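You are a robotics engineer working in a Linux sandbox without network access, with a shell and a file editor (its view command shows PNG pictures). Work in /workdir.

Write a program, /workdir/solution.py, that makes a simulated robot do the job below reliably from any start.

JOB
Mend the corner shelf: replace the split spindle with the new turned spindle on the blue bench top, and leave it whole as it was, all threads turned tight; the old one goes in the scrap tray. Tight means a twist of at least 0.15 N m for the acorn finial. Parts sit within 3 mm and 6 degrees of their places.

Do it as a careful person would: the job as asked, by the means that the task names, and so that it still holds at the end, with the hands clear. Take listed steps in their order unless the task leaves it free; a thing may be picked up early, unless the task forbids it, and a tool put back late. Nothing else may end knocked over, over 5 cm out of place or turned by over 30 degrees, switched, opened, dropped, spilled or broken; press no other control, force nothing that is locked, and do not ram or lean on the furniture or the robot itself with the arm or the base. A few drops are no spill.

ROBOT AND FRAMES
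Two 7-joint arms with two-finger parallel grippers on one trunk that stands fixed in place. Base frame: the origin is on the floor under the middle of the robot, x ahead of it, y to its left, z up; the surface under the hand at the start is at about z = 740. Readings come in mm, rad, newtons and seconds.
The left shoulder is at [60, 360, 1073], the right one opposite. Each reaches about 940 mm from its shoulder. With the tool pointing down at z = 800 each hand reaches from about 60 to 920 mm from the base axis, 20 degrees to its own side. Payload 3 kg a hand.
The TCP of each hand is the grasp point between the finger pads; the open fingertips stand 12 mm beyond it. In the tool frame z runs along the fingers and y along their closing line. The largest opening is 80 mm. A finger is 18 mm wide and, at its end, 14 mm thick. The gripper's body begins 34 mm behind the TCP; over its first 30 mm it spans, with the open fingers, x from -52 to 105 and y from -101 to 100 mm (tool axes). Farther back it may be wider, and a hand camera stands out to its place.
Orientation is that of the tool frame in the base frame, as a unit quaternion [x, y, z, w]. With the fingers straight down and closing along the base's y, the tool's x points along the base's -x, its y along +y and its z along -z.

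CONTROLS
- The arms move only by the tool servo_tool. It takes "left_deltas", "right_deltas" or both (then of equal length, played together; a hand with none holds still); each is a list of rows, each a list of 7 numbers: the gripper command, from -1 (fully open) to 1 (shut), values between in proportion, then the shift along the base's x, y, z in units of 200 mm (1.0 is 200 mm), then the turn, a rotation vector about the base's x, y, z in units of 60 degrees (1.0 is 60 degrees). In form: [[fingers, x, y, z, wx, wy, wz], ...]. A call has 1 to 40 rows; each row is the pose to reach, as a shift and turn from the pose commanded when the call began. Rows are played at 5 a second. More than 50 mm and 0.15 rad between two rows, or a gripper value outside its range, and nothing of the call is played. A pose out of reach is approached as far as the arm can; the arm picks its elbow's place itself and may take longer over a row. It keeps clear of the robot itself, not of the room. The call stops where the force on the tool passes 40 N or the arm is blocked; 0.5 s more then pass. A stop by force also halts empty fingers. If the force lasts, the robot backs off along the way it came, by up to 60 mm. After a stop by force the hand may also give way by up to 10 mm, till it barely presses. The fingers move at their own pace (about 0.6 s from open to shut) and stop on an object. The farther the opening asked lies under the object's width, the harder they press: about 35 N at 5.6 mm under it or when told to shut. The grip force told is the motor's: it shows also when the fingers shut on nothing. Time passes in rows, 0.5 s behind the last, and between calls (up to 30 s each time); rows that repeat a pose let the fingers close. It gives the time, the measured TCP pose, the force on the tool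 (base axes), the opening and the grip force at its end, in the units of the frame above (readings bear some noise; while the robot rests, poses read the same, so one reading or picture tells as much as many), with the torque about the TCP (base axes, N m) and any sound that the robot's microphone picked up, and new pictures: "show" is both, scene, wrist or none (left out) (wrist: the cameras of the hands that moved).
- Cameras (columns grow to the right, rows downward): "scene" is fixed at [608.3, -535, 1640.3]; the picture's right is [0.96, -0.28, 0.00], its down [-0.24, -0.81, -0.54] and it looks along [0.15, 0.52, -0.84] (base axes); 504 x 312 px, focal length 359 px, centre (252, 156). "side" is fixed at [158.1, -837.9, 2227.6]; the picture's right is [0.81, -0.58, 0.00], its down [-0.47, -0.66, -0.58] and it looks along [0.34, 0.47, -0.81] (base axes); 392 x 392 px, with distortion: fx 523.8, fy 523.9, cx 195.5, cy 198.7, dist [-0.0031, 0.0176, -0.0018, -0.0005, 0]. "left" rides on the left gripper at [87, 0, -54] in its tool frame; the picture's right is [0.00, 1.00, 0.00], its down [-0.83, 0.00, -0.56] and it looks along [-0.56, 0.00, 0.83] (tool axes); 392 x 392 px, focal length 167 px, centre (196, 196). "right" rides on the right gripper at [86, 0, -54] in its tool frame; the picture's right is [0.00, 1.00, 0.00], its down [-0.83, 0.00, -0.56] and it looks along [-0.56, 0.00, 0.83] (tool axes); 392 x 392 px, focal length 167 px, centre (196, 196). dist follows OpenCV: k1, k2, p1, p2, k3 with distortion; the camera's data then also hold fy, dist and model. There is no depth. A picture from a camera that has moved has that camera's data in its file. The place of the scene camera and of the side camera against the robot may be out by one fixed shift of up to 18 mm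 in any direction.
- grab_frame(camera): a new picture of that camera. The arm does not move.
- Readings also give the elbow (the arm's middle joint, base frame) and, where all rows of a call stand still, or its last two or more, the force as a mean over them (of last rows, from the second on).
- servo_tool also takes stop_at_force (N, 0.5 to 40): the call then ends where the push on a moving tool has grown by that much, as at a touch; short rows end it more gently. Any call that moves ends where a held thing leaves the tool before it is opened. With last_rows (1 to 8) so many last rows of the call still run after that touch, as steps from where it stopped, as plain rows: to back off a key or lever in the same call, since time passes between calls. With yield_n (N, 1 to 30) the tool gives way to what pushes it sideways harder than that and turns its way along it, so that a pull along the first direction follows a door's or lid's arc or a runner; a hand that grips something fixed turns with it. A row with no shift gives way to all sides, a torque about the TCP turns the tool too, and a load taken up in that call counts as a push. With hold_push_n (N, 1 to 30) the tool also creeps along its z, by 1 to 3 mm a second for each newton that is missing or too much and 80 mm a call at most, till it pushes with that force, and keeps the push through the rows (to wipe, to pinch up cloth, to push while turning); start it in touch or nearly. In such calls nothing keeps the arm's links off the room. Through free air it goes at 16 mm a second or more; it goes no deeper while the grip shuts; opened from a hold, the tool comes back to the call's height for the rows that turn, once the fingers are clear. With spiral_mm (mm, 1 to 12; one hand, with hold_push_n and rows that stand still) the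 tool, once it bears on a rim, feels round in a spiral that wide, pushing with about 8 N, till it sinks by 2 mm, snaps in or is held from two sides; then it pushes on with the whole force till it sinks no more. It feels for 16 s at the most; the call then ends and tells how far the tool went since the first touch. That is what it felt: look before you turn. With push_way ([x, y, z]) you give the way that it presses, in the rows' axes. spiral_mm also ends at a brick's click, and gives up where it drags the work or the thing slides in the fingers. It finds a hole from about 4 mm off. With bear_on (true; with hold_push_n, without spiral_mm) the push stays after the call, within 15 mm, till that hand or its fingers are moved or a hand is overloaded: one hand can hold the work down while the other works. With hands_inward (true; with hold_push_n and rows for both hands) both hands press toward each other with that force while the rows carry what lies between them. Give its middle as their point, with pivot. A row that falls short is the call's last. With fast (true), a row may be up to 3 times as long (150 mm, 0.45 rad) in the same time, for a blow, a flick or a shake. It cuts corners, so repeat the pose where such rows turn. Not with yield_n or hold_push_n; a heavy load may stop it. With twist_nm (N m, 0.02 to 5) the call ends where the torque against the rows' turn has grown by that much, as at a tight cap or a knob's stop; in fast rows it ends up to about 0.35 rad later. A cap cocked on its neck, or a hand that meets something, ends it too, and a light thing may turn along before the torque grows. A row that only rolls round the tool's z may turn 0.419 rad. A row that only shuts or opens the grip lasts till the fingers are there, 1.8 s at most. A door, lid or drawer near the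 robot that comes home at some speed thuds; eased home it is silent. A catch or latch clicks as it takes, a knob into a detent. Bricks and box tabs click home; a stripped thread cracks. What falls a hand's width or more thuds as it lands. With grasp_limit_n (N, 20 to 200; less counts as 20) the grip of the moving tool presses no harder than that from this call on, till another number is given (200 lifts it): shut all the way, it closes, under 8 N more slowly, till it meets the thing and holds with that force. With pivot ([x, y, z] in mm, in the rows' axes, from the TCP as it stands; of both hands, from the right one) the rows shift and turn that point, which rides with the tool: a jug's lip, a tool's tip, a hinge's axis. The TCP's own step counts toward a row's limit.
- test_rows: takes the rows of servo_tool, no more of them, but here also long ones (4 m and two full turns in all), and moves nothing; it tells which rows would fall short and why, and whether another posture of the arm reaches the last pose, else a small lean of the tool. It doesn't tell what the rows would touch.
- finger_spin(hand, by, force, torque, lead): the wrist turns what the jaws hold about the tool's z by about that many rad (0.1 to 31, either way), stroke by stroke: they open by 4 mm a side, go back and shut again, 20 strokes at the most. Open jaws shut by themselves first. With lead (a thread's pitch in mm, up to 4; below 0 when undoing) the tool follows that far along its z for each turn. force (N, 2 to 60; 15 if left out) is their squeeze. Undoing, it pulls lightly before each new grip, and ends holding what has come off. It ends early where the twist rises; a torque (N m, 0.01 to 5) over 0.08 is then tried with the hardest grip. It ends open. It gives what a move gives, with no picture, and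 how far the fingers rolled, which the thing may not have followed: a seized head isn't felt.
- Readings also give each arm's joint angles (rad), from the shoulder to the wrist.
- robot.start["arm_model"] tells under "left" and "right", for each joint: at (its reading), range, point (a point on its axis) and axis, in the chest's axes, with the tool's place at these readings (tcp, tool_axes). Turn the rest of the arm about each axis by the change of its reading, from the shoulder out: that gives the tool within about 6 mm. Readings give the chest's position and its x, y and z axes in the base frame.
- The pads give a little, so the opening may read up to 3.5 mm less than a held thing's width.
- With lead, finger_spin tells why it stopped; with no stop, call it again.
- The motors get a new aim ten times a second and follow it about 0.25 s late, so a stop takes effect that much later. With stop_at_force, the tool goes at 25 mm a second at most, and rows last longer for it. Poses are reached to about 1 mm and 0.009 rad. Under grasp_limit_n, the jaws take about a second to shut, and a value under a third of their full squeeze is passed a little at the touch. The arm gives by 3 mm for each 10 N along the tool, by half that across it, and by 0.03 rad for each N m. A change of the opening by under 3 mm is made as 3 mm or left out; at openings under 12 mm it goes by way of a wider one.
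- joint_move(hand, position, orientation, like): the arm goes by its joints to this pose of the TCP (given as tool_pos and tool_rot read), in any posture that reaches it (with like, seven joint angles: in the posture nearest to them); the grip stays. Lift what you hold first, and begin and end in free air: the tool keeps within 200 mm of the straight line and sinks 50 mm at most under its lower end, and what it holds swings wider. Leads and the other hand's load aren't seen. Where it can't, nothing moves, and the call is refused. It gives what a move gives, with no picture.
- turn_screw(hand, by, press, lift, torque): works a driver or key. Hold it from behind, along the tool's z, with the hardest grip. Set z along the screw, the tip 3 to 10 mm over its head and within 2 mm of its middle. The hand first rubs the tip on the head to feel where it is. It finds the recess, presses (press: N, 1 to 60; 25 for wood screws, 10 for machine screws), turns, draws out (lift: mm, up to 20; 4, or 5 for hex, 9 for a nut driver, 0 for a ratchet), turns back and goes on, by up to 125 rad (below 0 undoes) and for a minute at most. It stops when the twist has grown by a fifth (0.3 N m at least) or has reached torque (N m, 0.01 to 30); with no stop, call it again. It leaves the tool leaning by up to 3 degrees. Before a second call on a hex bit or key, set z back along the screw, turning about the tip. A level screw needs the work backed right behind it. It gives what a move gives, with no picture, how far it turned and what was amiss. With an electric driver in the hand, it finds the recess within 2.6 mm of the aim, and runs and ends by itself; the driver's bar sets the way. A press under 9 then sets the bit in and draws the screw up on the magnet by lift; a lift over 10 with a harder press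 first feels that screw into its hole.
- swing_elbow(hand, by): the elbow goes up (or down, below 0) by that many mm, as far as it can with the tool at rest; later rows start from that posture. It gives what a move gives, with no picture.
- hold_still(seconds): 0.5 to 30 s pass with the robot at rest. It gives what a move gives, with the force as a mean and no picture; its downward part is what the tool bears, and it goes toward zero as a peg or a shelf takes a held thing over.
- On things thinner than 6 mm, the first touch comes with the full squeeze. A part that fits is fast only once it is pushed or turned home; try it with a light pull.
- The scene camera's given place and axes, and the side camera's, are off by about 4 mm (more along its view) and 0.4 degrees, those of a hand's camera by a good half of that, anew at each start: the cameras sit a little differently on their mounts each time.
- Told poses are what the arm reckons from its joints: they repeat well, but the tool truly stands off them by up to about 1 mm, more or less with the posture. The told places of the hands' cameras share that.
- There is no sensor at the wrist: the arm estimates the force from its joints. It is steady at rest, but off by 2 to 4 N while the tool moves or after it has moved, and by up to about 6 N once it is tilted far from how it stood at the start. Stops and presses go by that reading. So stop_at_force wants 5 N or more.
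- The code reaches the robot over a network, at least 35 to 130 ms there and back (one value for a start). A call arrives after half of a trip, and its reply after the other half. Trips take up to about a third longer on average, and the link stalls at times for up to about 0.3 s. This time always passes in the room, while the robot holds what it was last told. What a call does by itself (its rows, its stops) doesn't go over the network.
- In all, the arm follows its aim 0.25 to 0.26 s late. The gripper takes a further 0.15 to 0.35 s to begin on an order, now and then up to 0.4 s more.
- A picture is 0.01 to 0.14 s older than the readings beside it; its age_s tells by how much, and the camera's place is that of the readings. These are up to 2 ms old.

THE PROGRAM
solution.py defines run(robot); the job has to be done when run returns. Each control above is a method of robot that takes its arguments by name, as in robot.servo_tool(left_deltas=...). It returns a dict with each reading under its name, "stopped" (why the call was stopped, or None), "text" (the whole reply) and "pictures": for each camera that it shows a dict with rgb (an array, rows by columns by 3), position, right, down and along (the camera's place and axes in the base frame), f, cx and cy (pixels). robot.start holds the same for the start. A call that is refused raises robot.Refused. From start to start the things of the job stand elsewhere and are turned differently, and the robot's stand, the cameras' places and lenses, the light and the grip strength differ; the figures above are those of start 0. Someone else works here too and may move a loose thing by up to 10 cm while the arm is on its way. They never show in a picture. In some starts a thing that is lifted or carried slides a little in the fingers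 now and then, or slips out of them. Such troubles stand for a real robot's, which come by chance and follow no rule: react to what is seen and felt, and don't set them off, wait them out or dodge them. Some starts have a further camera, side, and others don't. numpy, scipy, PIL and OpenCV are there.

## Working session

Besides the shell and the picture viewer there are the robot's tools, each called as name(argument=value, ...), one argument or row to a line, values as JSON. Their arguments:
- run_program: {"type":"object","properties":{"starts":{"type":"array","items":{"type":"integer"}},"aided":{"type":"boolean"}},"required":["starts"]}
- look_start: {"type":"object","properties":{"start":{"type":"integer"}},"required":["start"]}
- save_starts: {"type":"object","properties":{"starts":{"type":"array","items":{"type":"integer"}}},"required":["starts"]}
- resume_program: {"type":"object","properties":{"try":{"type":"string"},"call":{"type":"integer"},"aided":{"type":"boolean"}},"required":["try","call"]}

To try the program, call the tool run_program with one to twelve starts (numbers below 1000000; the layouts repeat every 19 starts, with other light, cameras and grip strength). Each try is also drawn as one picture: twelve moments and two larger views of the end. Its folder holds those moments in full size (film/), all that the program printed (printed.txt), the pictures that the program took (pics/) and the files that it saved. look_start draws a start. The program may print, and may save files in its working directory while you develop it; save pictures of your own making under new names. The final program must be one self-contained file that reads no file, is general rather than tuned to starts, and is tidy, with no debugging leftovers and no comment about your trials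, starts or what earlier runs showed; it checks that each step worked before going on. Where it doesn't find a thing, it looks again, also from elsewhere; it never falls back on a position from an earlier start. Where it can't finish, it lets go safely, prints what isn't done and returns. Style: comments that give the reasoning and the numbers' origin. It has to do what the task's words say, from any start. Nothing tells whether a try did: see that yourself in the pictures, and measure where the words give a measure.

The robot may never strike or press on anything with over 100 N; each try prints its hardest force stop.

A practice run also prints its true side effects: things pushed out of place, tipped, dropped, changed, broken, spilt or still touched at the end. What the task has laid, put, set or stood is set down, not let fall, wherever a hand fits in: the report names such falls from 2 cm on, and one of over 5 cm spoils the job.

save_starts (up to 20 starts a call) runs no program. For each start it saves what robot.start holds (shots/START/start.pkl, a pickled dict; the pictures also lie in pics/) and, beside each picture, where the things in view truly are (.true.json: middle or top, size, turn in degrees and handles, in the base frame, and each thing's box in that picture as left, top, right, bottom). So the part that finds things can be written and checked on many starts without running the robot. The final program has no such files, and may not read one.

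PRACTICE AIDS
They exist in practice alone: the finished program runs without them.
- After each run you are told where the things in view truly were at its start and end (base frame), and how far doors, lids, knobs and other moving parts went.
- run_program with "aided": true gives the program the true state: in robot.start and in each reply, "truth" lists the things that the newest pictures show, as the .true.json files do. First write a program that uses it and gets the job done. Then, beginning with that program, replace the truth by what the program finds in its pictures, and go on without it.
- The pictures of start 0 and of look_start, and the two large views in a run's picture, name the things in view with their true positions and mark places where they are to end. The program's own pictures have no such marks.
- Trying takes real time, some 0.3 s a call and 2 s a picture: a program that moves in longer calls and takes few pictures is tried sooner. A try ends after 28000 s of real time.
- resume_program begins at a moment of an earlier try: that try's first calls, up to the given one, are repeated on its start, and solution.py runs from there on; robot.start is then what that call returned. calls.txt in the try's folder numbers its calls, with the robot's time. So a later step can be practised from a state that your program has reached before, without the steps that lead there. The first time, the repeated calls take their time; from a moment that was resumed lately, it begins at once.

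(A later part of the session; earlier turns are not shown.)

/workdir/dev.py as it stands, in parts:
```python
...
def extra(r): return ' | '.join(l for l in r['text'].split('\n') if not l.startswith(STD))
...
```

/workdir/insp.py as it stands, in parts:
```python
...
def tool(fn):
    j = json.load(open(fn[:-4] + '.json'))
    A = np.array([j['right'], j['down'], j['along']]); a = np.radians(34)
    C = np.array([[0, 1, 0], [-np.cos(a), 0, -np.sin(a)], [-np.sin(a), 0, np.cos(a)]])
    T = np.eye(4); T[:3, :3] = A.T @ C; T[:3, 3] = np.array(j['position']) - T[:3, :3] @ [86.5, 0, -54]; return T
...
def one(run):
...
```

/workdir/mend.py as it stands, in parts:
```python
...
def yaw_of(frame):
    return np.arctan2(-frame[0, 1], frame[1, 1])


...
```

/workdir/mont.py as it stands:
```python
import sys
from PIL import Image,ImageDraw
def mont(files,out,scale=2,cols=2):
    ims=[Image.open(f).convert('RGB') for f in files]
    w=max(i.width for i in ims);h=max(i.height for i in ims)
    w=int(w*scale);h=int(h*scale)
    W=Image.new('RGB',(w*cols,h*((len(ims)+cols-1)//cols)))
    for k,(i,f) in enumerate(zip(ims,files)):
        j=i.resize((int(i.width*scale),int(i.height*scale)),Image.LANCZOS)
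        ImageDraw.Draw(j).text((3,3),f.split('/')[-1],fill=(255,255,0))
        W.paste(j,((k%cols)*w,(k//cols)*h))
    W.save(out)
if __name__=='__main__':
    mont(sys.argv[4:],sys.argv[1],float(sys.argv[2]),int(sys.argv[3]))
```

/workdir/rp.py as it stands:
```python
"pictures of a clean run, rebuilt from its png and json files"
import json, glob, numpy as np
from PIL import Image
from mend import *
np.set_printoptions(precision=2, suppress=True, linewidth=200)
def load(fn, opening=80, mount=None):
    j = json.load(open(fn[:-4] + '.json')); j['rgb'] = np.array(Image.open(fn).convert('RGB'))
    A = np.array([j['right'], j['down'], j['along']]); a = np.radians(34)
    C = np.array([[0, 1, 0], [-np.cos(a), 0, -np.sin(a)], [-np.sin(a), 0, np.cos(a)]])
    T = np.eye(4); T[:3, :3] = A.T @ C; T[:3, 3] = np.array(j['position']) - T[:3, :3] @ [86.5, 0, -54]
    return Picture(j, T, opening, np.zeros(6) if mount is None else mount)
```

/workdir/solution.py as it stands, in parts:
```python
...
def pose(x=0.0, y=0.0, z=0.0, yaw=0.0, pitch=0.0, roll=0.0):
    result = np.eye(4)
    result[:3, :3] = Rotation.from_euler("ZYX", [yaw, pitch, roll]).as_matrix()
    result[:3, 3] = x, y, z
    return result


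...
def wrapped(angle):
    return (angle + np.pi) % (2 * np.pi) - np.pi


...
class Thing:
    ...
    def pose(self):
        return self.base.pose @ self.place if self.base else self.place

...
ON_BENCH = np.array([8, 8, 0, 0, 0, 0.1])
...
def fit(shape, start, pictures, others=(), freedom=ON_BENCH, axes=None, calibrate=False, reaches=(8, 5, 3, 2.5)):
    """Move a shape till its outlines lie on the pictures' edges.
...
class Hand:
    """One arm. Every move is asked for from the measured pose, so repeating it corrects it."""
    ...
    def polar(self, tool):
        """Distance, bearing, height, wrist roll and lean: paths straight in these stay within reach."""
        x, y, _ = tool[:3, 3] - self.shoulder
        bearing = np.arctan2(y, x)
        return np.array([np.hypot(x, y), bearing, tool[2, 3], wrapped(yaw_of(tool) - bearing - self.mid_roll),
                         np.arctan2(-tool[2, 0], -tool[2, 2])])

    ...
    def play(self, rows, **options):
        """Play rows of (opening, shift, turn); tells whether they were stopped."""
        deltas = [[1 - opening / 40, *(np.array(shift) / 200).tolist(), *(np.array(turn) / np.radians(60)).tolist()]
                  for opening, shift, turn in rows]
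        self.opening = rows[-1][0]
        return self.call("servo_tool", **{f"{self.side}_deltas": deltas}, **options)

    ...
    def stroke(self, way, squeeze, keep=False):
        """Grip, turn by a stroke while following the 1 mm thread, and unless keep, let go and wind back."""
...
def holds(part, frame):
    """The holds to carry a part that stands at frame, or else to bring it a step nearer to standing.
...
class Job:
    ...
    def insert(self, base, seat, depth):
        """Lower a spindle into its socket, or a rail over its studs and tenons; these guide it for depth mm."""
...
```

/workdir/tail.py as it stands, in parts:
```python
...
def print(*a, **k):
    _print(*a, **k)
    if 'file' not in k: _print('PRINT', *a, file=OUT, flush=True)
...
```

```bash
cd /workdir && P=runs/065_start711/pics; python mont.py pics/m1.png 1 4 $P/342_right.png $P/350_right.png $P/352_right.png $P/360_right.png $P/366_right.png $P/373_right.png $P/375_right.png $P/385_right.png && python - <<'E'
from insp import *
import glob
fs=sorted(glob.glob('runs/065_start711/pics/*_right.png'),key=lambda f:int(os.path.basename(f).split('_')[0]))
for f in fs[-28:]:
    T=tool(f); print(os.path.basename(f),T[:3,3].round(1),round(np.degrees(yaw_of(T))),np.arctan2(-T[2,0],-T[2,2]).round(2))
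E
cat tail.py
```

```text
273_right.png [553.3  24.9 886.8] -37 0.0
276_right.png [552.6  25.4 868.7] -37 0.0
290_right.png [551.5 -99.  892.1] -37 0.0
292_right.png [538.   -1.5 891.8] 53 0.01
294_right.png [ 566.8 -109.8  910.3] 143 0.01
297_right.png [548.9  12.5 910.8] -129 0.01
299_right.png [372.9 202.4 869.3] 90 -0.0
301_right.png [373.  201.6 803.8] 91 0.01
309_right.png [373.6 202.2 768. ] 91 0.0
315_right.png [351.9 216.6 889.9] -29 0.0
318_right.png [360.9 183.6 890.2] 61 0.0
320_right.png [394.3 193.1 890.5] 151 0.01
322_right.png [384.4 225.8 890.4] -119 0.0
324_right.png [428.7 295.4 869. ] -116 0.0
326_right.png [427.6 294.4 801.4] -116 0.0
335_right.png [428.9 294.7 765.4] -116 0.01
342_right.png [ 625.2 -524.7  882. ] -30 -0.01
350_right.png [ 635.2 -532.9  864.7] 150 -0.81
352_right.png [ 637.1 -531.3  804.8] 151 -0.82
360_right.png [ 637.2 -531.7  768.1] 152 -0.81
366_right.png [ 574.7 -524.6 1057.3] 60 0.76
373_right.png [ 583.  -523.9 1010.8] 150 0.76
375_right.png [ 581.  -523.2  978.3] 149 0.76
377_right.png [ 582.  -523.6  978.9] 143 0.76
379_right.png [ 579.1 -521.6  978.3] 133 0.76
381_right.png [ 584.1 -526.3  978.2] 137 0.76
383_right.png [ 580.7 -521.7  979. ] 133 0.76
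385_right.png [ 583.5 -526.7  978.4] 130 0.76


# ---- development harness (not part of the program)
import sys, time, pickle, traceback
sys.path.insert(0, '/workdir')
from dev import Rec, extra
from dims import shelf_from
np.set_printoptions(precision=2, suppress=True, linewidth=220)
OUT = None
def log(*a): _print(*a, file=OUT, flush=True)
class Rec2(Rec):
    n = 0
    def _put(s, n, k, v):
        Rec._put(s, n, k, v)
        if n == 'start': return
        Rec2.n += 1
        if n != 'grab_frame':
            side = 'left' if 'left_deltas' in k or k.get('hand') == 'left' else 'right'
            o = {a: b for a, b in k.items() if 'deltas' not in a and a != 'hand'}
            log(f"   .{Rec2.n} {v['clock']:.0f}s {side[0]} {len(k.get(side+'_deltas',[]))}", v[side+'_tool_pos'], 'q3', v[side+'_joint angles'][2], 'q7', v[side+'_joint angles'][6], 'F', v[side+'_ft_force'], 'w', v[side+'_grip_width'], v[side+'_gripper_force'], o or '', ' | '.join(x for x in extra(v).split(' | ') if 'so far' not in x)[:150])
        else: Rec2.truth = v.get('truth')
def kind(shape):
    for n, s in (('shelf', BOARD), ('acorn', FINIAL), ('spindle', SPINDLE), ('rail', LOWER_RAIL), ('block', BLOCK), ('tray', TRAY)):
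        if shape[0][1].shape == s[0][1].shape and shape[0][0] == s[0][0]: return n
def err(shape, W, T):
    k = kind(shape)
    if not T or W is None: return ''
    try:
        if k == 'shelf':
            o, a, R = shelf_from(T); S = pose(*o, 740, a); c = [65, 65, 0]
            return np.r_[(moved(W, c) - moved(S, c))[:2], np.degrees(wrapped(yaw_of(W) - a))]
        c = moved(W, {'acorn': (0, 0, 19), 'spindle': (0, 0, 38), 'rail': (2, 0, 9), 'block': (0, 0, 49), 'tray': (0, 0, 17)}[k])
        t = min((t for t in T if {'block': 'spindle'}.get(k, k) in t['name'] and 'centre' in t), key=lambda t: np.linalg.norm(c - t['centre']))
        return c - t['centre'], 'tilt', round(float(np.degrees(np.arccos(np.clip(W[2, 2], -1, 1)))), 1), t['tilt']
    except Exception: return '?'
_fit, _search, _hunt, _look, _blemish, _attempt = fit, search, hunt, Hand.look, blemish, Job.attempt
DEPTH = [0]; FITS = None
small = lambda ps: [(l, p.astype(np.float32)) for l, p in ps]
def fit(shape, start, pictures, others=(), freedom=ON_BENCH, axes=None, **k):
    mount = pictures[0].mount.copy()
    W, m = _fit(shape, start, pictures, others, freedom, axes, **k)
    if not DEPTH[0]:
        held = axes is not None and np.allclose(axes[:3, 3], pictures[0].tool[:3, 3])
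        pickle.dump(([p.n for p in pictures], small(shape), start, small(others), freedom, axes, k, mount, W, m), FITS); FITS.flush()
        log(f"  fit@{pictures[0].n}", 'held' if held else '', kind(shape), round(m, 2), (inv(pictures[0].tool) @ W)[:3, 3] if held else np.r_[W[:3, 3], np.degrees(yaw_of(W))], 'err', err(shape, W, pictures[0].truth),
            pictures[0].mount * [1, 1, 1, 1e3, 1e3, 1e3] if k.get('calibrate') else '')
    return W, m
def search(shape, picture, *a, **k):
    DEPTH[0] += 1
    try: W, m = _search(shape, picture, *a, **k)
    finally: DEPTH[0] -= 1
    log(f"  search@{picture.n}", kind(shape), round(m, 2), None if W is None else np.r_[W[:3, 3], np.degrees(yaw_of(W))], 'err', err(shape, W, picture.truth))
    return W, m
def hunt(part, pictures, centre, radius, others, *a, **k):
    DEPTH[0] += 1; t = time.time()
    try: W, m = _hunt(part, pictures, centre, radius, others, *a, **k)
    finally: DEPTH[0] -= 1
    with open('hunts.pkl', 'ab') as f: pickle.dump(([p.n for p in pictures], part.name, JOB.all.index(part), centre, radius, pictures[0].mount.copy(), snapshot(JOB), W, m), f)
    log(f"  hunt@{pictures[0].n}", part.name, round(m, 2), None if W is None else np.r_[W[:3, 3], np.degrees(yaw_of(W))], 'err', err(part.shape, W, sum((p.truth or [] for p in pictures), [])), f'{time.time()-t:.0f}s')
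    return W, m
_pinpoint = pinpoint
def pinpoint(piece, picture):
    s = _pinpoint(piece, picture); log(f"  pinpoint@{picture.n}", s[:2, 3]); return s
def blemish(picture, spindle, others):
    b = _blemish(picture, spindle, others)
    if b: log(f"  blemish@{picture.n}", spindle[:2, 3].round(), round(b, 3))
    return b
def look(self):
    p = _look(self); p.n = Rec2.n - N0; p.truth = Rec2.truth
    if self.load and p.truth:
        t = min((t for t in p.truth if 'centre' in t), key=lambda t: np.linalg.norm(p.tool[:3, 3] - t['centre']) + 1e3 * (self.load.name.split()[-1] not in t['name']))
        log(f'  inhand@{p.n}', t['name'], moved(inv(p.tool), t['centre']).round(1), 'tilt', t.get('tilt'))
    return p
Hand.look = look
def snapshot(self):
    def enc(v):
        if isinstance(v, (Thing, Hand)): return ('ref', self.all.index(v))
        if isinstance(v, list) and v and isinstance(v[0], Thing): return ('refs', [self.all.index(t) for t in v])
        return v
    return [{a: enc(v) for a, v in vars(o).items() if a not in ('robot', 'reply', 'all', 'shape', 'face', 'rest')} for o in self.all + [self]]
def restore(self, st):
    objs = self.all = self.things + [self.hand, self.idle]
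    for o, d in zip(objs + [self], st):
        for a, v in d.items():
            if isinstance(v, tuple) and v[0] == 'ref': v = objs[v[1]]
            if isinstance(v, tuple) and v[0] == 'refs': v = [objs[i] for i in v[1]]
            setattr(o, a, v)
HOOK = None
def attempt(self, what, step):
    global K, JOB
    K += 1; JOB = self
    if RESUME and K <= RESUME[1]:
        if K < RESUME[1]: return True
        restore(self, pickle.load(open(f'/workdir/runs/{RESUME[0]}/state{K}.pkl', 'rb')))
    if not hasattr(self, 'all'): self.all = self.things + [self.hand, self.idle]
    pickle.dump(snapshot(self), open(f'state{K}.pkl', 'wb'))
    log(f"STEP {K} call {Rec2.n} real {time.time()-T0:.0f}: {what}")
    if STOP and K >= STOP: raise SystemExit
    if HOOK: HOOK(self, K)
    return _attempt(self, what, step)
Job.attempt = attempt
_run, _print = run, print
def print(*a, **k):
    _print(*a, **k)
    if 'file' not in k: _print('PRINT', *a, file=OUT, flush=True)
def run(robot):
    global OUT, FITS, K, T0, N0
    OUT, FITS, K, T0 = open('out.txt', 'w'), open('fits.pkl', 'wb'), 0, time.time()
    N0 = Rec2.n = RESUME[2] if RESUME else 0
    robot = Rec2(robot)
    if 'right_tool_pos' not in robot.start: robot.start = robot.hold_still(seconds=0.5)
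    try: _run(robot)
    except SystemExit: pass
    except Exception: print(traceback.format_exc()[-900:])
```

View /workdir/pics/m1.png

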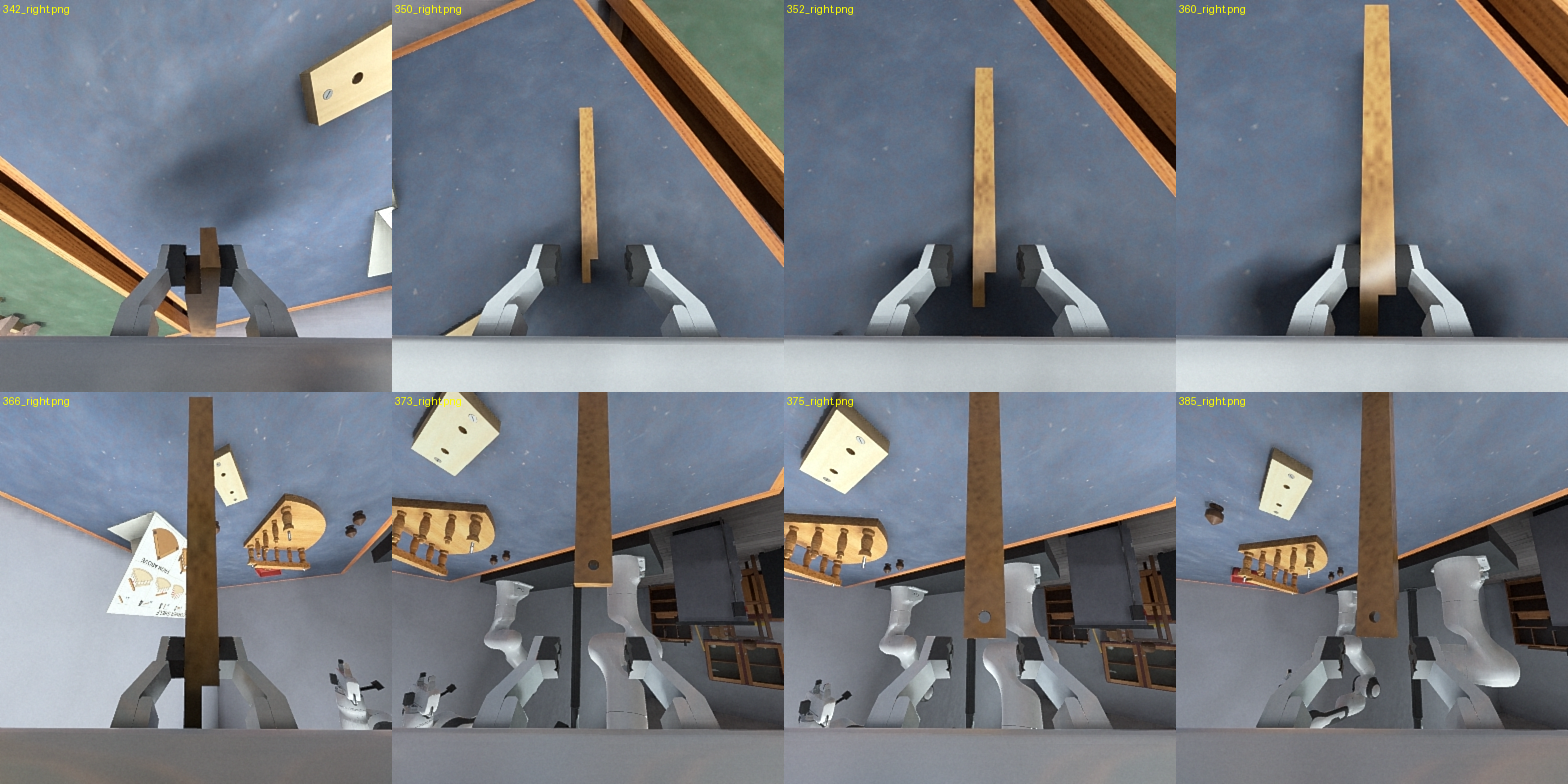

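```bash
cd /workdir && cat rp.py; python - <<'E'
from insp import *
import glob
for run in ('065_start713','065_start710'):
    calls=[l.split() for l in open(f'runs/{run}/calls.txt') if l[0].isdigit()]
    fs=sorted(glob.glob(f'runs/{run}/pics/*_right.png'),key=lambda f:int(os.path.basename(f).split('_')[0]))
    if os.path.basename(fs[0]).startswith('000'): fs=fs[1:]
    it=iter(fs); prev=0; out=[]
    for c in calls:
        t=float(c[1]); 
        if c[3]=='grab_frame':
            f=next(it); T=tool(f); out.append(f"\n#{c[0]} {t:.0f}s {os.path.basename(f)[:3]} {T[:3,3].round(0)} {round(np.degrees(yaw_of(T)))} :")
        else: out.append(f"{t-prev:.1f}"+('' if c[3]=='servo_tool' else c[3][0]))
        prev=t
    lines=' '.join(out).split('\n')
    print(run); print('\n'.join(lines[8:48] if '713' in run else lines[-26:]))
E
```

```text
"pictures of a clean run, rebuilt from its png and json files"
import json, glob, numpy as np
from PIL import Image
from mend import *
np.set_printoptions(precision=2, suppress=True, linewidth=200)
def load(fn, opening=80, mount=None):
    j = json.load(open(fn[:-4] + '.json')); j['rgb'] = np.array(Image.open(fn).convert('RGB'))
    A = np.array([j['right'], j['down'], j['along']]); a = np.radians(34)
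    C = np.array([[0, 1, 0], [-np.cos(a), 0, -np.sin(a)], [-np.sin(a), 0, np.cos(a)]])
    T = np.eye(4); T[:3, :3] = A.T @ C; T[:3, 3] = np.array(j['position']) - T[:3, :3] @ [86.5, 0, -54]
    return Picture(j, T, opening, np.zeros(6) if mount is None else mount)
065_start713
#19 29s 024 [458.  52. 910.] -57 : 3.2 
#21 32s 026 [565.  16. 901.] 33 : 3.2 
#23 35s 029 [468.  37. 901.] 123 : 3.2 
#25 38s 031 [580.  26. 910.] -147 : 5.6 4.2 
#28 48s 035 [642. -52. 905.] -81 : 1.3 2.6 1.0 0.9 1.0 0.8 1.4 6.6 7.9 7.6 7.8 8.1 7.7 8.3 4.6 1.3 1.4 
#46 119s 063 [641. -51. 877.] -129 : 1.6 1.2 1.0 2.0 1.0 2.1 
#53 128s 071 [ 448. -150.  920.] -180 : 6.7 2.9 1.2 2.1 5.1 2.8 
#60 148s 080 [534. 113. 906.] -65 : 1.0 2.5 1.0 0.8 2.1 6.8 8.5 7.8 8.0 7.8 7.9 7.6 4.4 1.3 1.4 
#76 217s 102 [532. 113. 877.] -111 : 1.6 1.2 1.0 2.1 1.9 2.0 
#83 227s 110 [ 523. -176.  922.] 180 : 6.8 2.9 1.4 2.1 5.0 2.5 
#90 248s 118 [368.   3. 906.] -59 : 0.9 2.6 0.9 1.0 1.0 0.8 1.7 2.7 1.3 5.0 1.6 
#102 268s 132 [368.   3. 906.] -60 : 1.1 
#104 269s 134 [361.   0. 906.] -59 : 1.3 2.6 0.9 0.8 1.7 6.8 7.9 7.7 8.2 8.7 7.6 7.8 4.9 1.3 1.4 
#120 338s 154 [360.   0. 877.] -101 : 1.5 1.2 1.9 2.2 
#125 345s 159 [399. 200. 891.] -150 : 3.3 1.2 1.2 1.7 1.7 
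#131 354s 166 [412. 221. 890.] -121 : 3.2 
#133 358s 168 [421. 188. 890.] 149 : 3.2 
#135 361s 170 [387. 180. 891.] 59 : 3.2 
#137 364s 172 [379. 213. 890.] -31 : 9.1 
#139 373s 175 [389. 174. 869.] 67 : 2.0 
#141 375s 177 [389. 175. 803.] 68 : 1.5 2.6 0.9 1.9 1.4 
#147 384s 183 [389. 174. 766.] 68 : 1.4 1.7 1.8 4.9 3.4 
#153 397s 190 [ 626. -601.  885.] -30 : 5.7 2.8 1.1 1.8 5.0 2.4 
#160 416s 198 [ 622. -601.  865.] 150 : 1.5 
#162 417s 200 [ 621. -602.  805.] 150 : 0.8 2.6 1.0 1.0 0.9 1.7 1.4 
#170 427s 208 [ 621. -602.  768.] 150 : 1.4 1.7 3.9 1.2 
#175 435s 213 [ 624. -525.  891.] 150 : 5.3 2.8 1.2 1.8 1.8 
#181 448s 220 [ 620. -524.  869.] 150 : 1.5 
#183 450s 222 [ 623. -526.  808.] 150 : 0.9 2.5 1.0 1.0 1.0 1.1 1.4 
#191 459s 230 [ 624. -526.  772.] 150 : 1.4 1.8 1.5 3.0 
#196 466s 236 [ 448. -225.  891.] -180 : 5.4 3.0 1.1 1.8 2.5 
#202 480s 242 [580.  26. 885.] 124 : 0.9 2.6 0.9 1.0 1.0 1.7 1.3 
#210 490s 250 [580.  26. 849.] 124 : 1.5 1.2 1.4 2.7 2.6 
#216 499s 257 [ 500. -349.  888.] 60 : 5.5 3.1 1.1 1.8 3.3 
#222 514s 263 [436.  53. 885.] 34 : 0.9 2.6 0.9 1.2 1.5 
#228 521s 270 [436.  53. 848.] 34 : 1.5 1.1 1.4 4.3 2.6 
#234 532s 276 [ 650. -476.  886.] -30 : 5.1 2.9 1.6 1.9 4.0 
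#240 548s 283 [441.  57. 870.] 10 : 1.3 
#242 549s 285 [442.  56. 856.] 10 : 1.4 2.6 0.9 1.0 1.0 1.1 1.4 
#250 559s 293 [443.  56. 820.] 10 : 2.0 1.6 1.0 1.4 2.1 5.0 2.6 
065_start710
#283 608s 325 [ 725. -364.  869.] -90 : 1.5 
#285 610s 327 [ 724. -363.  804.] -90 : 1.2 2.6 1.0 1.0 1.0 1.9 1.4 
#293 620s 336 [ 724. -365.  768.] -90 : 1.4 1.8 3.6 3.0 
#298 630s 341 [492. -97. 887.] 16 : 1.7 
#300 632s 343 [493. -96. 869.] 16 : 1.1 1.0 1.2 4.5 1.2 1.2 1.4 2.6 1.2 1.2 1.1 1.9 
#313 651s 357 [376.  99. 869.] 40 : 1.5 
#315 653s 359 [375.  97. 808.] 40 : 1.3 2.6 1.0 1.0 1.0 1.2 1.4 
#323 663s 367 [374.  98. 772.] 40 : 1.4 1.6 5.0 1.6 1.2 2.0 1.0 
#331 677s 375 [ 402. -123.  905.] -126 : 1.9 1.1 0.9 1.0 0.8 2.6 6.9 7.7 7.6 7.8 8.0 7.8 1.2 27.1f 1.2 1.3 2.0 1.2 1.2 1.4 1.8 1.2 1.3 1.5 1.9 1.1 1.2 
#359 777s 406 [ 401. -123.  857.] 39 : 1.4 2.7 
#362 782s 409 [400. 176. 900.] 60 : 1.8 
#364 784s 411 [401. 175. 808.] 60 : 0.9 2.7 1.0 1.0 1.7 1.4 
#371 792s 418 [400. 174. 772.] 60 : 1.5 1.9 5.1 1.6 2.1 1.0 
#378 806s 426 [591. -70. 922.] -132 : 1.7 
#380 807s 428 [589. -73. 905.] -132 : 2.0 1.0 1.0 1.0 1.0 2.5 6.8 7.8 7.6 7.8 8.2 7.9 1.2 28.1f 1.0 1.3 1.9 1.1 1.3 1.4 1.7 1.3 1.4 1.4 1.8 1.2 1.2 
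#408 909s 458 [592. -72. 859.] 16 : 1.4 2.0 
#411 913s 461 [ 475. -252.  901.] 0 : 1.8 
#413 915s 463 [ 475. -252.  808.] 0 : 0.9 2.6 1.0 1.0 1.1 1.7 1.4 
#421 924s 471 [ 475. -251.  772.] 0 : 1.5 2.0 5.0 2.2 2.2 2.3 1.0 
#429 941s 480 [538. 117. 921.] -115 : 2.4 0.8 2.5 3.4 1.0 5.0 3.6 
#437 960s 488 [540. 116. 906.] -116 : 1.1 2.6 1.0 1.0 1.7 42.5f 43.2f 53.0f 15.8f 1.2 1.4 2.0 1.2 1.2 1.4 2.0 1.2 1.2 1.4 2.0 1.2 1.4 
#460 1140s 513 [543. 115. 853.] 40 : 1.4 1.2 3.8 
#464 1147s 517 [487. -72. 900.] -70 : 3.0 
#466 1150s 519 [538.  14. 901.] 14 : 3.2 
#468 1153s 521 [492. -89. 910.] 104 : 3.4 
#470 1157s 523 [555.  18. 910.] -165 : 7.1 1.6 1.4j 1.7j
```

View /workdir/runs/065_start713/film.png

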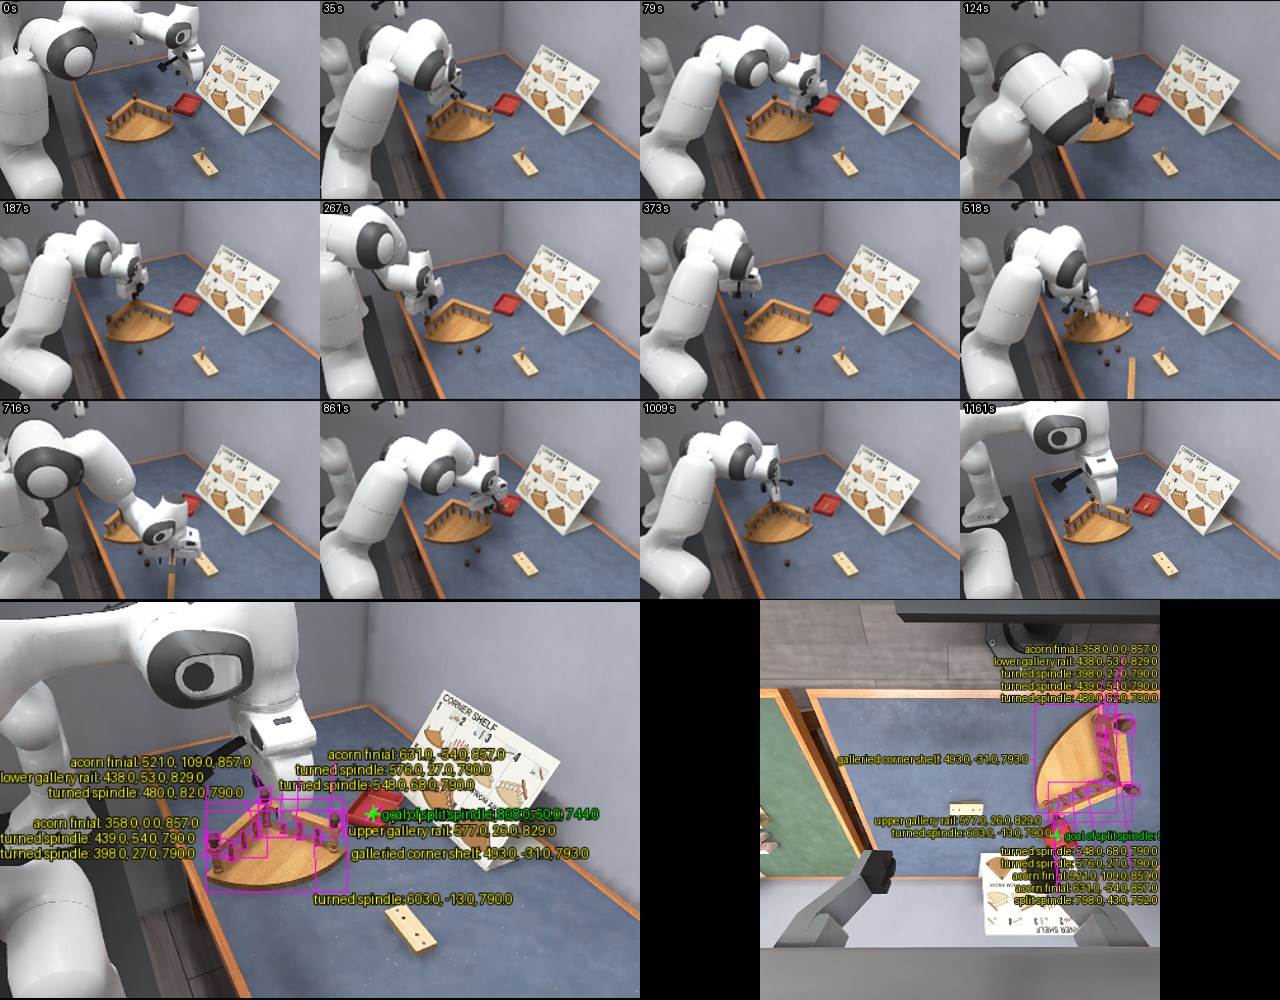

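```bash
cd /workdir && (cat final_v7.py; cat <<'E'


def run(robot):
    import sys; sys.path.insert(0,'/workdir')
    from dev import extra, things
    h = Hand(robot, "right")
    def rep(tag):
        r=h.reply
        print(tag, r['clock'], r['right_tool_pos'], np.round(h.polar(h.pose),2), 'q', r['right_joint angles'], 'el', r['right_elbow'], 'F', r['right_ft_force'], 'T', r['right_wrist_torque'], 'w', r['right_grip_width'], r['stopped'], extra(r)[:300])
    rep('start')
    try: h.stroke(1, 200)
    except Failed as e: print(e)
    rep('stroke')
    for c in ('scene','right'):
        r=robot.grab_frame(camera=c)
    print([(t['name'],t.get('centre'),t['yaw'],t.get('tilt')) for t in r['truth'] if t['name'].startswith(('gall','acorn'))])
E
) > solution.py
```

```text
(no output)
```

resume_program(
  try="065_start713",
  call=97,
  aided=true,
)

```text
start 713: the program ran to its end; ended at 260 s after 3 calls; force stops 1, the hardest at 40 N; side effects: gallery finial2 is still touched; picture: runs/066_start713/film.png
truly, at the start (base frame, mm): galleried corner shelf middle [506.0, -24.0, 793.0], turned -147.0 degrees; turned spindle middle [494.0, 89.0, 790.0], turned -147.0 degrees; turned spindle middle [665.0, -310.0, 789.0], turned -90.0 degrees; turned spindle middle [412.0, 35.0, 790.0], turned -147.0 degrees; turned spindle middle [563.0, 74.0, 790.0], turned -147.0 degrees; turned spindle middle [590.0, 33.0, 790.0], turned -147.0 degrees; turned spindle middle [617.0, -8.0, 790.0], turned -147.0 degrees; lower gallery rail middle [451.0, 61.0, 829.0], turned -147.0 degrees; upper gallery rail middle [591.0, 31.0, 829.0], turned -57.0 degrees; acorn finial middle [536.0, 116.0, 857.0], turned -147.0 degrees; acorn finial middle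 [371.0, 8.0, 857.0], turned -147.0 degrees; acorn finial middle [643.0, -49.0, 857.0], turned -147.0 degrees; split spindle middle [453.0, 62.0, 790.0], turned -147.0 degrees; scrap tray top [809.0, 50.0, 744.0], turned 36.0 degrees; scrap tray middle [809.0, 50.0, 757.0], turned 36.0 degrees
truly, at the end (base frame, mm): galleried corner shelf middle [503.0, -27.0, 793.0], turned -147.0 degrees; turned spindle middle [490.0, 86.0, 790.0], turned -146.0 degrees; turned spindle middle [665.0, -310.0, 789.0], turned -90.0 degrees; turned spindle middle [408.0, 32.0, 790.0], turned -146.0 degrees; turned spindle middle [558.0, 72.0, 790.0], turned -146.0 degrees; turned spindle middle [585.0, 31.0, 790.0], turned -147.0 degrees; turned spindle middle [613.0, -10.0, 790.0], turned -147.0 degrees; lower gallery rail middle [448.0, 58.0, 829.0], turned -147.0 degrees; upper gallery rail middle [587.0, 29.0, 829.0], turned -57.0 degrees; acorn finial middle [525.0, -174.0, 759.0], turned 99.0 degrees; acorn finial middle [367.0, 5.0, 858.0], turned 40.0 degrees; acorn finial middle [449.0, -150.0, 759.0], turned 112.0 degrees; split spindle middle [449.0, 59.0, 790.0], turned -146.0 degrees; scrap tray top [809.0, 50.0, 744.0], turned 36.0 degrees
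start 256.9 [368.0, 4.1, 857.3] [476.9    0.87 857.3   -2.54  -0.  ] q [0.319, 0.218, 0.52, 2.475, -0.23, 0.485, 1.916] el [178.0, -278.0, 1366.0] F [-0.6, 0.5, -0.2] T [-0.08, -0.13, -0.04] w 24.4 None 
a finial can't be turned
stroke 259.6 [367.2, 4.2, 858.1] [476.46   0.87 858.1    0.71  -0.  ] q [-0.25, 0.408, 1.051, 2.44, -0.665, 0.597, -1.026] el [235.0, -330.9, 1347.1] F [-1.3, 0.5, -0.3] T [-0.18, -0.08, -0.15] w 24.4 stopped in row 11 (right hand): the force on the tool passed its limit at 40 N (the readings are from after the stop); the commanded pose is now the measured one stops so far: 1, the hardest at 40 N | stopped in row 11 (right hand): the force on the tool passed its limit at 40 N (the readings are from after the stop); the commanded pose is now the measured one
[('galleried corner shelf', [503.0, -27.0, 793.0], -147.0, 0), ('acorn finial', [525.0, -174.0, 759.0], 99.0, 0), ('acorn finial', [367.0, 5.0, 858.0], 40.0, 0), ('acorn finial', [449.0, -150.0, 759.0], 112.0, 0)]
```

```bash
cd /workdir && (cat final_v7.py; cat <<'E'


def run(robot):
    import sys; sys.path.insert(0,'/workdir')
    from dev import extra, things
    h = Hand(robot, "right"); h.opening=0
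    def rep(tag):
        r=h.reply
        print(tag, r['clock'], r['right_tool_pos'], np.round(h.polar(h.pose)[3:],2), 'q', np.round(r['right_joint angles'],2), 'F', r['right_ft_force'], 'T', r['right_wrist_torque'], (r['stopped'] or '')[:90])
    for k in range(12):
        h.play([(0,(0,0,0.066),(0,0,0.414))]); rep(k)
        if k in (6,7): robot.grab_frame(camera='scene'); robot.grab_frame(camera='right')
E
) > solution.py
```

```text
(no output)
```

resume_program(
  try="065_start713",
  call=97,
  aided=true,
)

```text
start 713: the program ran to its end; ended at 267 s after 16 calls; force stops 0; side effects: gallery finial2 is still touched; picture: runs/067_start713/film.png
truly, at the start (base frame, mm): galleried corner shelf middle [506.0, -24.0, 793.0], turned -147.0 degrees; turned spindle middle [494.0, 89.0, 790.0], turned -147.0 degrees; turned spindle middle [665.0, -310.0, 789.0], turned -90.0 degrees; turned spindle middle [412.0, 35.0, 790.0], turned -147.0 degrees; turned spindle middle [563.0, 74.0, 790.0], turned -147.0 degrees; turned spindle middle [590.0, 33.0, 790.0], turned -147.0 degrees; turned spindle middle [617.0, -8.0, 790.0], turned -147.0 degrees; lower gallery rail middle [451.0, 61.0, 829.0], turned -147.0 degrees; upper gallery rail middle [591.0, 31.0, 829.0], turned -57.0 degrees; acorn finial middle [536.0, 116.0, 857.0], turned -147.0 degrees; acorn finial middle [371.0, 8.0, 857.0], turned -147.0 degrees; acorn finial middle [643.0, -49.0, 857.0], turned -147.0 degrees; split spindle middle [453.0, 62.0, 790.0], turned -147.0 degrees; scrap tray top [809.0, 50.0, 744.0], turned 36.0 degrees; scrap tray middle [809.0, 50.0, 757.0], turned 36.0 degrees
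truly, at the end (base frame, mm): galleried corner shelf middle [503.0, -27.0, 793.0], turned -146.0 degrees; turned spindle middle [490.0, 86.0, 790.0], turned -146.0 degrees; turned spindle middle [665.0, -310.0, 789.0], turned -90.0 degrees; turned spindle middle [408.0, 31.0, 790.0], turned -146.0 degrees; turned spindle middle [558.0, 72.0, 790.0], turned -146.0 degrees; turned spindle middle [586.0, 31.0, 790.0], turned -146.0 degrees; turned spindle middle [613.0, -10.0, 790.0], turned -146.0 degrees; lower gallery rail middle [448.0, 57.0, 829.0], turned -146.0 degrees; upper gallery rail middle [587.0, 29.0, 829.0], turned -56.0 degrees; acorn finial middle [525.0, -174.0, 759.0], turned 99.0 degrees; acorn finial middle [367.0, 4.0, 858.0], turned 138.0 degrees; acorn finial middle [449.0, -150.0, 759.0], turned 112.0 degrees; split spindle middle [449.0, 58.0, 790.0], turned -146.0 degrees; scrap tray top [809.0, 50.0, 744.0], turned 36.0 degrees
0 257.9 [367.8, 3.9, 857.4] [-2.12 -0.  ] q [ 0.26  0.22  0.58  2.48 -0.26  0.49  1.52] F [0.1, -0.8, -0.6] T [-0.15, 0.11, -0.08] 
1 258.7 [367.7, 3.8, 857.4] [-1.71 -0.  ] q [ 0.2   0.24  0.63  2.47 -0.29  0.49  1.13] F [0.0, 1.5, -0.8] T [-0.17, 0.09, -0.12] 
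2 259.6 [367.5, 4.3, 857.5] [-1.29 -0.  ] q [ 0.13  0.25  0.69  2.47 -0.32  0.5   0.74] F [-0.2, 0.3, -0.8] T [-0.07, -0.06, -0.2] 
3 260.3 [367.6, 3.8, 857.6] [-0.88 -0.  ] q [ 0.07  0.26  0.76  2.47 -0.37  0.51  0.36] F [-1.5, -1.7, 0.3] T [-0.09, 0.06, -0.02] 
4 261.1 [367.7, 4.6, 857.6] [-0.46 -0.  ] q [-0.04  0.3   0.86  2.46 -0.45  0.53  0.  ] F [-3.1, -1.8, 1.5] T [-0.1, -0.04, 0.06] 
5 261.9 [368.0, 4.1, 857.7] [-0.05 -0.  ] q [-0.11  0.33  0.92  2.45 -0.51  0.55 -0.37] F [-1.4, 1.1, -0.8] T [-0.28, -0.04, -0.01] 
6 262.6 [367.9, 4.0, 857.8] [ 0.36 -0.  ] q [-0.18  0.36  0.99  2.45 -0.58  0.57 -0.74] F [-0.8, -0.4, 0.1] T [-0.04, -0.18, -0.1] 
7 263.6 [367.7, 4.4, 858.0] [ 0.77 -0.  ] q [-0.25  0.41  1.05  2.44 -0.66  0.6  -1.09] F [-0.6, -1.1, -0.7] T [0.08, -0.29, -0.14] 
8 264.5 [367.5, 4.2, 858.0] [ 1.19 -0.  ] q [-0.32  0.47  1.12  2.43 -0.77  0.64 -1.44] F [-1.3, 1.3, -0.9] T [-0.29, -0.05, -0.06] 
9 265.4 [367.6, 4.7, 858.1] [ 1.61 -0.01] q [-0.38  0.53  1.17  2.42 -0.85  0.68 -1.8 ] F [-1.5, 2.9, 0.0] T [-0.1, -0.05, -0.01] 
10 266.1 [367.8, 4.0, 858.2] [ 2.02 -0.01] q [-0.42  0.6   1.22  2.41 -0.92  0.73 -2.16] F [-1.3, -1.1, -0.4] T [-0.2, -0.03, -0.13] 
11 266.9 [367.5, 3.9, 858.3] [ 2.43 -0.01] q [-0.46  0.66  1.26  2.41 -1.    0.78 -2.53] F [-0.6, -1.1, -1.1] T [0.1, 0.12, 0.03]
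```

```bash
cd /workdir && (cat final_v7.py; cat <<'E'


def run(robot):
    import sys; sys.path.insert(0,'/workdir')
    from dev import extra, things
    h = Hand(robot, "right"); h.opening=0
    def rep(tag):
        r=h.reply
        print(tag, r['clock'], r['right_tool_pos'], np.round(h.polar(h.pose)[3:],2), 'q', np.round(r['right_joint angles'],2), 'F', r['right_ft_force'], 'T', r['right_wrist_torque'], 'w', r['right_grip_width'], (r['stopped'] or '')[:200])
    rep('start')
    for k in range(2):
        try: h.stroke(1 if h.reply['clock']<500 else -1, 20)
        except Failed as e: print(e); rep(k); break
        rep(k)
    r=robot.grab_frame(camera='right')
    print([(t['name'],t.get('centre'),t['yaw'],t.get('tilt')) for t in r['truth'] if t['name'].startswith(('gall','acorn'))])
E
) > solution.py
```

```text
(no output)
```

resume_program(
  try="065_start713",
  call=97,
  aided=true,
)

```text
start 713: the program ran to its end; ended at 272 s after 3 calls; force stops 0; side effects: none; picture: runs/068_start713/film.png
truly, at the start (base frame, mm): galleried corner shelf middle [506.0, -24.0, 793.0], turned -147.0 degrees; turned spindle middle [494.0, 89.0, 790.0], turned -147.0 degrees; turned spindle middle [665.0, -310.0, 789.0], turned -90.0 degrees; turned spindle middle [412.0, 35.0, 790.0], turned -147.0 degrees; turned spindle middle [563.0, 74.0, 790.0], turned -147.0 degrees; turned spindle middle [590.0, 33.0, 790.0], turned -147.0 degrees; turned spindle middle [617.0, -8.0, 790.0], turned -147.0 degrees; lower gallery rail middle [451.0, 61.0, 829.0], turned -147.0 degrees; upper gallery rail middle [591.0, 31.0, 829.0], turned -57.0 degrees; acorn finial middle [536.0, 116.0, 857.0], turned -147.0 degrees; acorn finial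 middle [371.0, 8.0, 857.0], turned -147.0 degrees; acorn finial middle [643.0, -49.0, 857.0], turned -147.0 degrees; split spindle middle [453.0, 62.0, 790.0], turned -147.0 degrees; scrap tray top [809.0, 50.0, 744.0], turned 36.0 degrees; scrap tray middle [809.0, 50.0, 757.0], turned 36.0 degrees
truly, at the end (base frame, mm): galleried corner shelf middle [504.0, -27.0, 793.0], turned -146.0 degrees; turned spindle middle [491.0, 86.0, 790.0], turned -146.0 degrees; turned spindle middle [665.0, -310.0, 789.0], turned -90.0 degrees; turned spindle middle [409.0, 32.0, 790.0], turned -146.0 degrees; turned spindle middle [559.0, 72.0, 790.0], turned -146.0 degrees; turned spindle middle [587.0, 31.0, 790.0], turned -146.0 degrees; turned spindle middle [614.0, -10.0, 790.0], turned -147.0 degrees; lower gallery rail middle [449.0, 58.0, 829.0], turned -146.0 degrees; upper gallery rail middle [588.0, 30.0, 829.0], turned -56.0 degrees; acorn finial middle [525.0, -174.0, 759.0], turned 99.0 degrees; acorn finial middle [368.0, 4.0, 859.0], turned 111.0 degrees; acorn finial middle [449.0, -150.0, 759.0], turned 112.0 degrees; split spindle middle [450.0, 59.0, 790.0], turned -146.0 degrees; scrap tray top [809.0, 50.0, 744.0], turned 36.0 degrees
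start 256.9 [368.0, 4.1, 857.3] [-2.54 -0.  ] q [ 0.32  0.22  0.52  2.48 -0.23  0.48  1.92] F [-0.6, 0.5, -0.2] T [-0.08, -0.13, -0.04] w 24.4 
0 263.8 [368.1, 3.8, 857.6] [-2.55 -0.  ] q [ 0.35  0.21  0.5   2.48 -0.21  0.48  1.91] F [-0.6, -0.2, -1.7] T [-0.08, -0.09, -0.09] w 35.8 
1 271.6 [368.5, 4.1, 858.9] [-2.54 -0.01] q [ 0.33  0.21  0.51  2.48 -0.21  0.49  1.9 ] F [-1.6, -1.6, -1.4] T [0.16, -0.24, -0.08] w 36.0 
[('galleried corner shelf', [504.0, -27.0, 793.0], -146.0, 0), ('acorn finial', [525.0, -174.0, 759.0], 99.0, 0), ('acorn finial', [368.0, 4.0, 859.0], 111.0, 0), ('acorn finial', [449.0, -150.0, 759.0], 112.0, 0)]
```

resume_program(
  try="065_start710",
  call=432,
  aided=true,
)

```text
start 710: the program ran to its end; ended at 951 s after 2 calls; force stops 0; side effects: gallery finial2 is still touched; picture: runs/069_start710/film.png
truly, at the start (base frame, mm): galleried corner shelf middle [471.0, 4.0, 793.0], turned 104.0 degrees; turned spindle middle [582.0, -21.0, 790.0], turned 104.0 degrees; turned spindle middle [615.0, -260.0, 789.0], turned -90.0 degrees; turned spindle middle [558.0, 74.0, 790.0], turned 104.0 degrees; turned spindle middle [546.0, -81.0, 790.0], turned 104.0 degrees; turned spindle middle [499.0, -93.0, 790.0], turned 104.0 degrees; turned spindle middle [451.0, -106.0, 790.0], turned 104.0 degrees; lower gallery rail middle [569.0, 28.0, 829.0], turned 104.0 degrees; upper gallery rail middle [497.0, -94.0, 829.0], turned -166.0 degrees; acorn finial middle [594.0, -69.0, 857.0], turned 104.0 degrees; acorn finial middle [546.0, 122.0, 857.0], turned 104.0 degrees; acorn finial middle [403.0, -118.0, 857.0], turned 104.0 degrees; split spindle middle [570.0, 26.0, 790.0], turned 104.0 degrees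; scrap tray top [761.0, 138.0, 744.0], turned -93.0 degrees
truly, at the end (base frame, mm): galleried corner shelf middle [467.0, -1.0, 793.0], turned 104.0 degrees; turned spindle middle [578.0, -26.0, 790.0], turned 104.0 degrees; turned spindle middle [565.0, 22.0, 790.0], turned -111.0 degrees; turned spindle middle [553.0, 69.0, 790.0], turned 104.0 degrees; turned spindle middle [542.0, -86.0, 790.0], turned 104.0 degrees; turned spindle middle [495.0, -98.0, 790.0], turned 103.0 degrees; turned spindle middle [447.0, -110.0, 790.0], turned 103.0 degrees; lower gallery rail middle [565.0, 23.0, 829.0], turned 105.0 degrees; upper gallery rail middle [493.0, -99.0, 829.0], turned -166.0 degrees; acorn finial middle [590.0, -74.0, 857.0], turned 171.0 degrees; acorn finial middle [541.0, 117.0, 863.0], turned 65.0 degrees; acorn finial middle [399.0, -123.0, 857.0], turned -173.0 degrees; split spindle middle [762.0, 131.0, 752.0], turned 111.0 degrees; scrap tray top [762.0, 140.0, 744.0], turned -93.0 degrees; scrap tray middle [762.0, 140.0, 757.0], turned -93.0 degrees; shelf leaflet middle [966.0, 22.0, 873.0], turned -91.0 degrees
start 946.5 [540.3, 116.8, 882.5] [ 2.75 -0.  ] q [ 0.68  0.61  0.11  1.7  -0.09  0.84 -3.48] F [-0.4, -0.9, 2.1] T [0.21, -0.13, 0.13] w 23.5 stopped in row 9 (right hand): the force on the tool changed by as much as was asked; the commanded pose now lies on the row's line, as far along as the tool got
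a finial can't be turned
0 950.4 [542.2, 115.6, 893.9] [-2.65 -0.  ] q [ 1.46  0.8  -0.83  1.66  0.68  0.99  1.47] F [-0.5, -2.0, 2.7] T [0.21, -0.15, 0.14] w 0.0 stopped in row 15 (right hand): the held thing left the tool; the commanded pose is now the measured one
[('galleried corner shelf', [467.0, -1.0, 793.0], 104.0, 0), ('acorn finial', [590.0, -74.0, 857.0], 171.0, 0), ('acorn finial', [541.0, 117.0, 863.0], 65.0, 0), ('acorn finial', [399.0, -123.0, 857.0], -173.0, 0)]
```

```bash
cd /workdir && cp final_v7.py solution.py && cat > t34.py <<'E'
from insp import *
run,out=one('runs/065_start711'); mount=out[0][1]; print(mount)
P='runs/065_start711/pics/%d_right.png'
rail=Job(R).rails[1]
def standing(x,y,yaw):
    # spine x up; hold yaw given
    for a in np.radians(np.arange(0,360,0.5)):
        sp=pose(x,y,852.5,a,-np.pi/2); W=sp@inv(rail.spine)
        if abs(wrapped(yaw_of(holds(rail,W)[0])-np.radians(yaw)))<0.005: return W
for name,fr in (('free',ON_BENCH),('noyaw',ON_BENCH*[1,1,1,1,1,0])):
    W=standing(575,-522,150)
    for n in (373,375,377,379,381,383,385):
        pic=load(P%n,40,mount.copy())
        W2,m=fit(rail.shape,W,[pic],[],fr)
        print(name,n,round(m,2),(W2@rail.spine)[:3,3],round(np.degrees(yaw_of(holds(rail,W2)[0])),1))
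        W=W2
E
python t34.py
```

```text
[ 2.96  0.39  0.68 -0.    0.    0.  ]
free 373 0.97 [ 575.8  -519.62  852.5 ] 148.7
free 375 0.99 [ 575.7  -519.44  852.5 ] 150.1
free 377 0.92 [ 575.8  -519.62  852.5 ] 151.1
free 379 0.94 [ 575.82 -519.22  852.5 ] 150.0
free 381 0.81 [ 575.24 -518.41  852.5 ] 146.4
free 383 0.91 [ 575.77 -519.28  852.5 ] 149.7
free 385 0.94 [ 575.46 -519.04  852.5 ] 150.6
noyaw 373 0.98 [ 575.67 -519.74  852.5 ] 150.0
noyaw 375 0.99 [ 575.7  -519.43  852.5 ] 150.0
noyaw 377 0.94 [ 575.87 -519.53  852.5 ] 150.0
noyaw 379 0.94 [ 575.82 -519.22  852.5 ] 150.0
noyaw 381 0.77 [ 572.79 -516.17  852.5 ] 150.0
noyaw 383 0.9 [ 575.61 -519.12  852.5 ] 150.0
noyaw 385 0.94 [ 575.64 -519.23  852.5 ] 150.0
```

```bash
cd /workdir && cat >> t34.py <<'E'
print()
for tx,ty in ((0.02,0),(-0.02,0),(0,0.02),(0,-0.02),(0,0.04),(0,-0.04),(0.04,0),(-0.04,0)):
    W=standing(575.7,-519.5,150); piv=pose(575.7,-519.5,930,np.radians(150))
    W=piv@pose(pitch=ty,roll=tx)@inv(piv)@W; res=[]
    for n in (373,375,377,379,381,383,385):
        W,m=fit(rail.shape,W,[load(P%n,40,mount.copy())],[])
        res.append(f"{m:.2f}/{np.degrees(yaw_of(holds(rail,W)[0])):.0f}")
    print(tx,ty,*res)
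E
python t34.py | tail -n 8
```

```text
0.02 0 0.64/149 0.64/135 0.64/128 0.58/131 0.48/116 0.58/112 0.65/110
-0.02 0 0.57/148 0.60/165 0.57/159 0.68/156 0.56/154 0.65/155 0.55/158
0 0.02 0.94/145 0.99/148 0.93/145 0.89/151 0.81/146 0.88/151 0.84/153
0 -0.02 0.97/151 0.93/151 0.92/149 0.94/148 0.80/137 0.78/137 0.71/138
0 0.04 0.89/143 0.97/146 0.89/146 0.68/152 0.67/145 0.69/150 0.67/154
0 -0.04 0.95/150 0.89/151 0.90/147 0.78/147 0.83/135 0.71/129 0.71/131
0.04 0 0.51/150 0.41/129 0.41/117 0.42/105 0.36/101 0.45/98 0.40/101
-0.04 0 0.51/147 0.47/162 0.44/172 0.39/168 0.33/163 0.46/162 0.44/162
```

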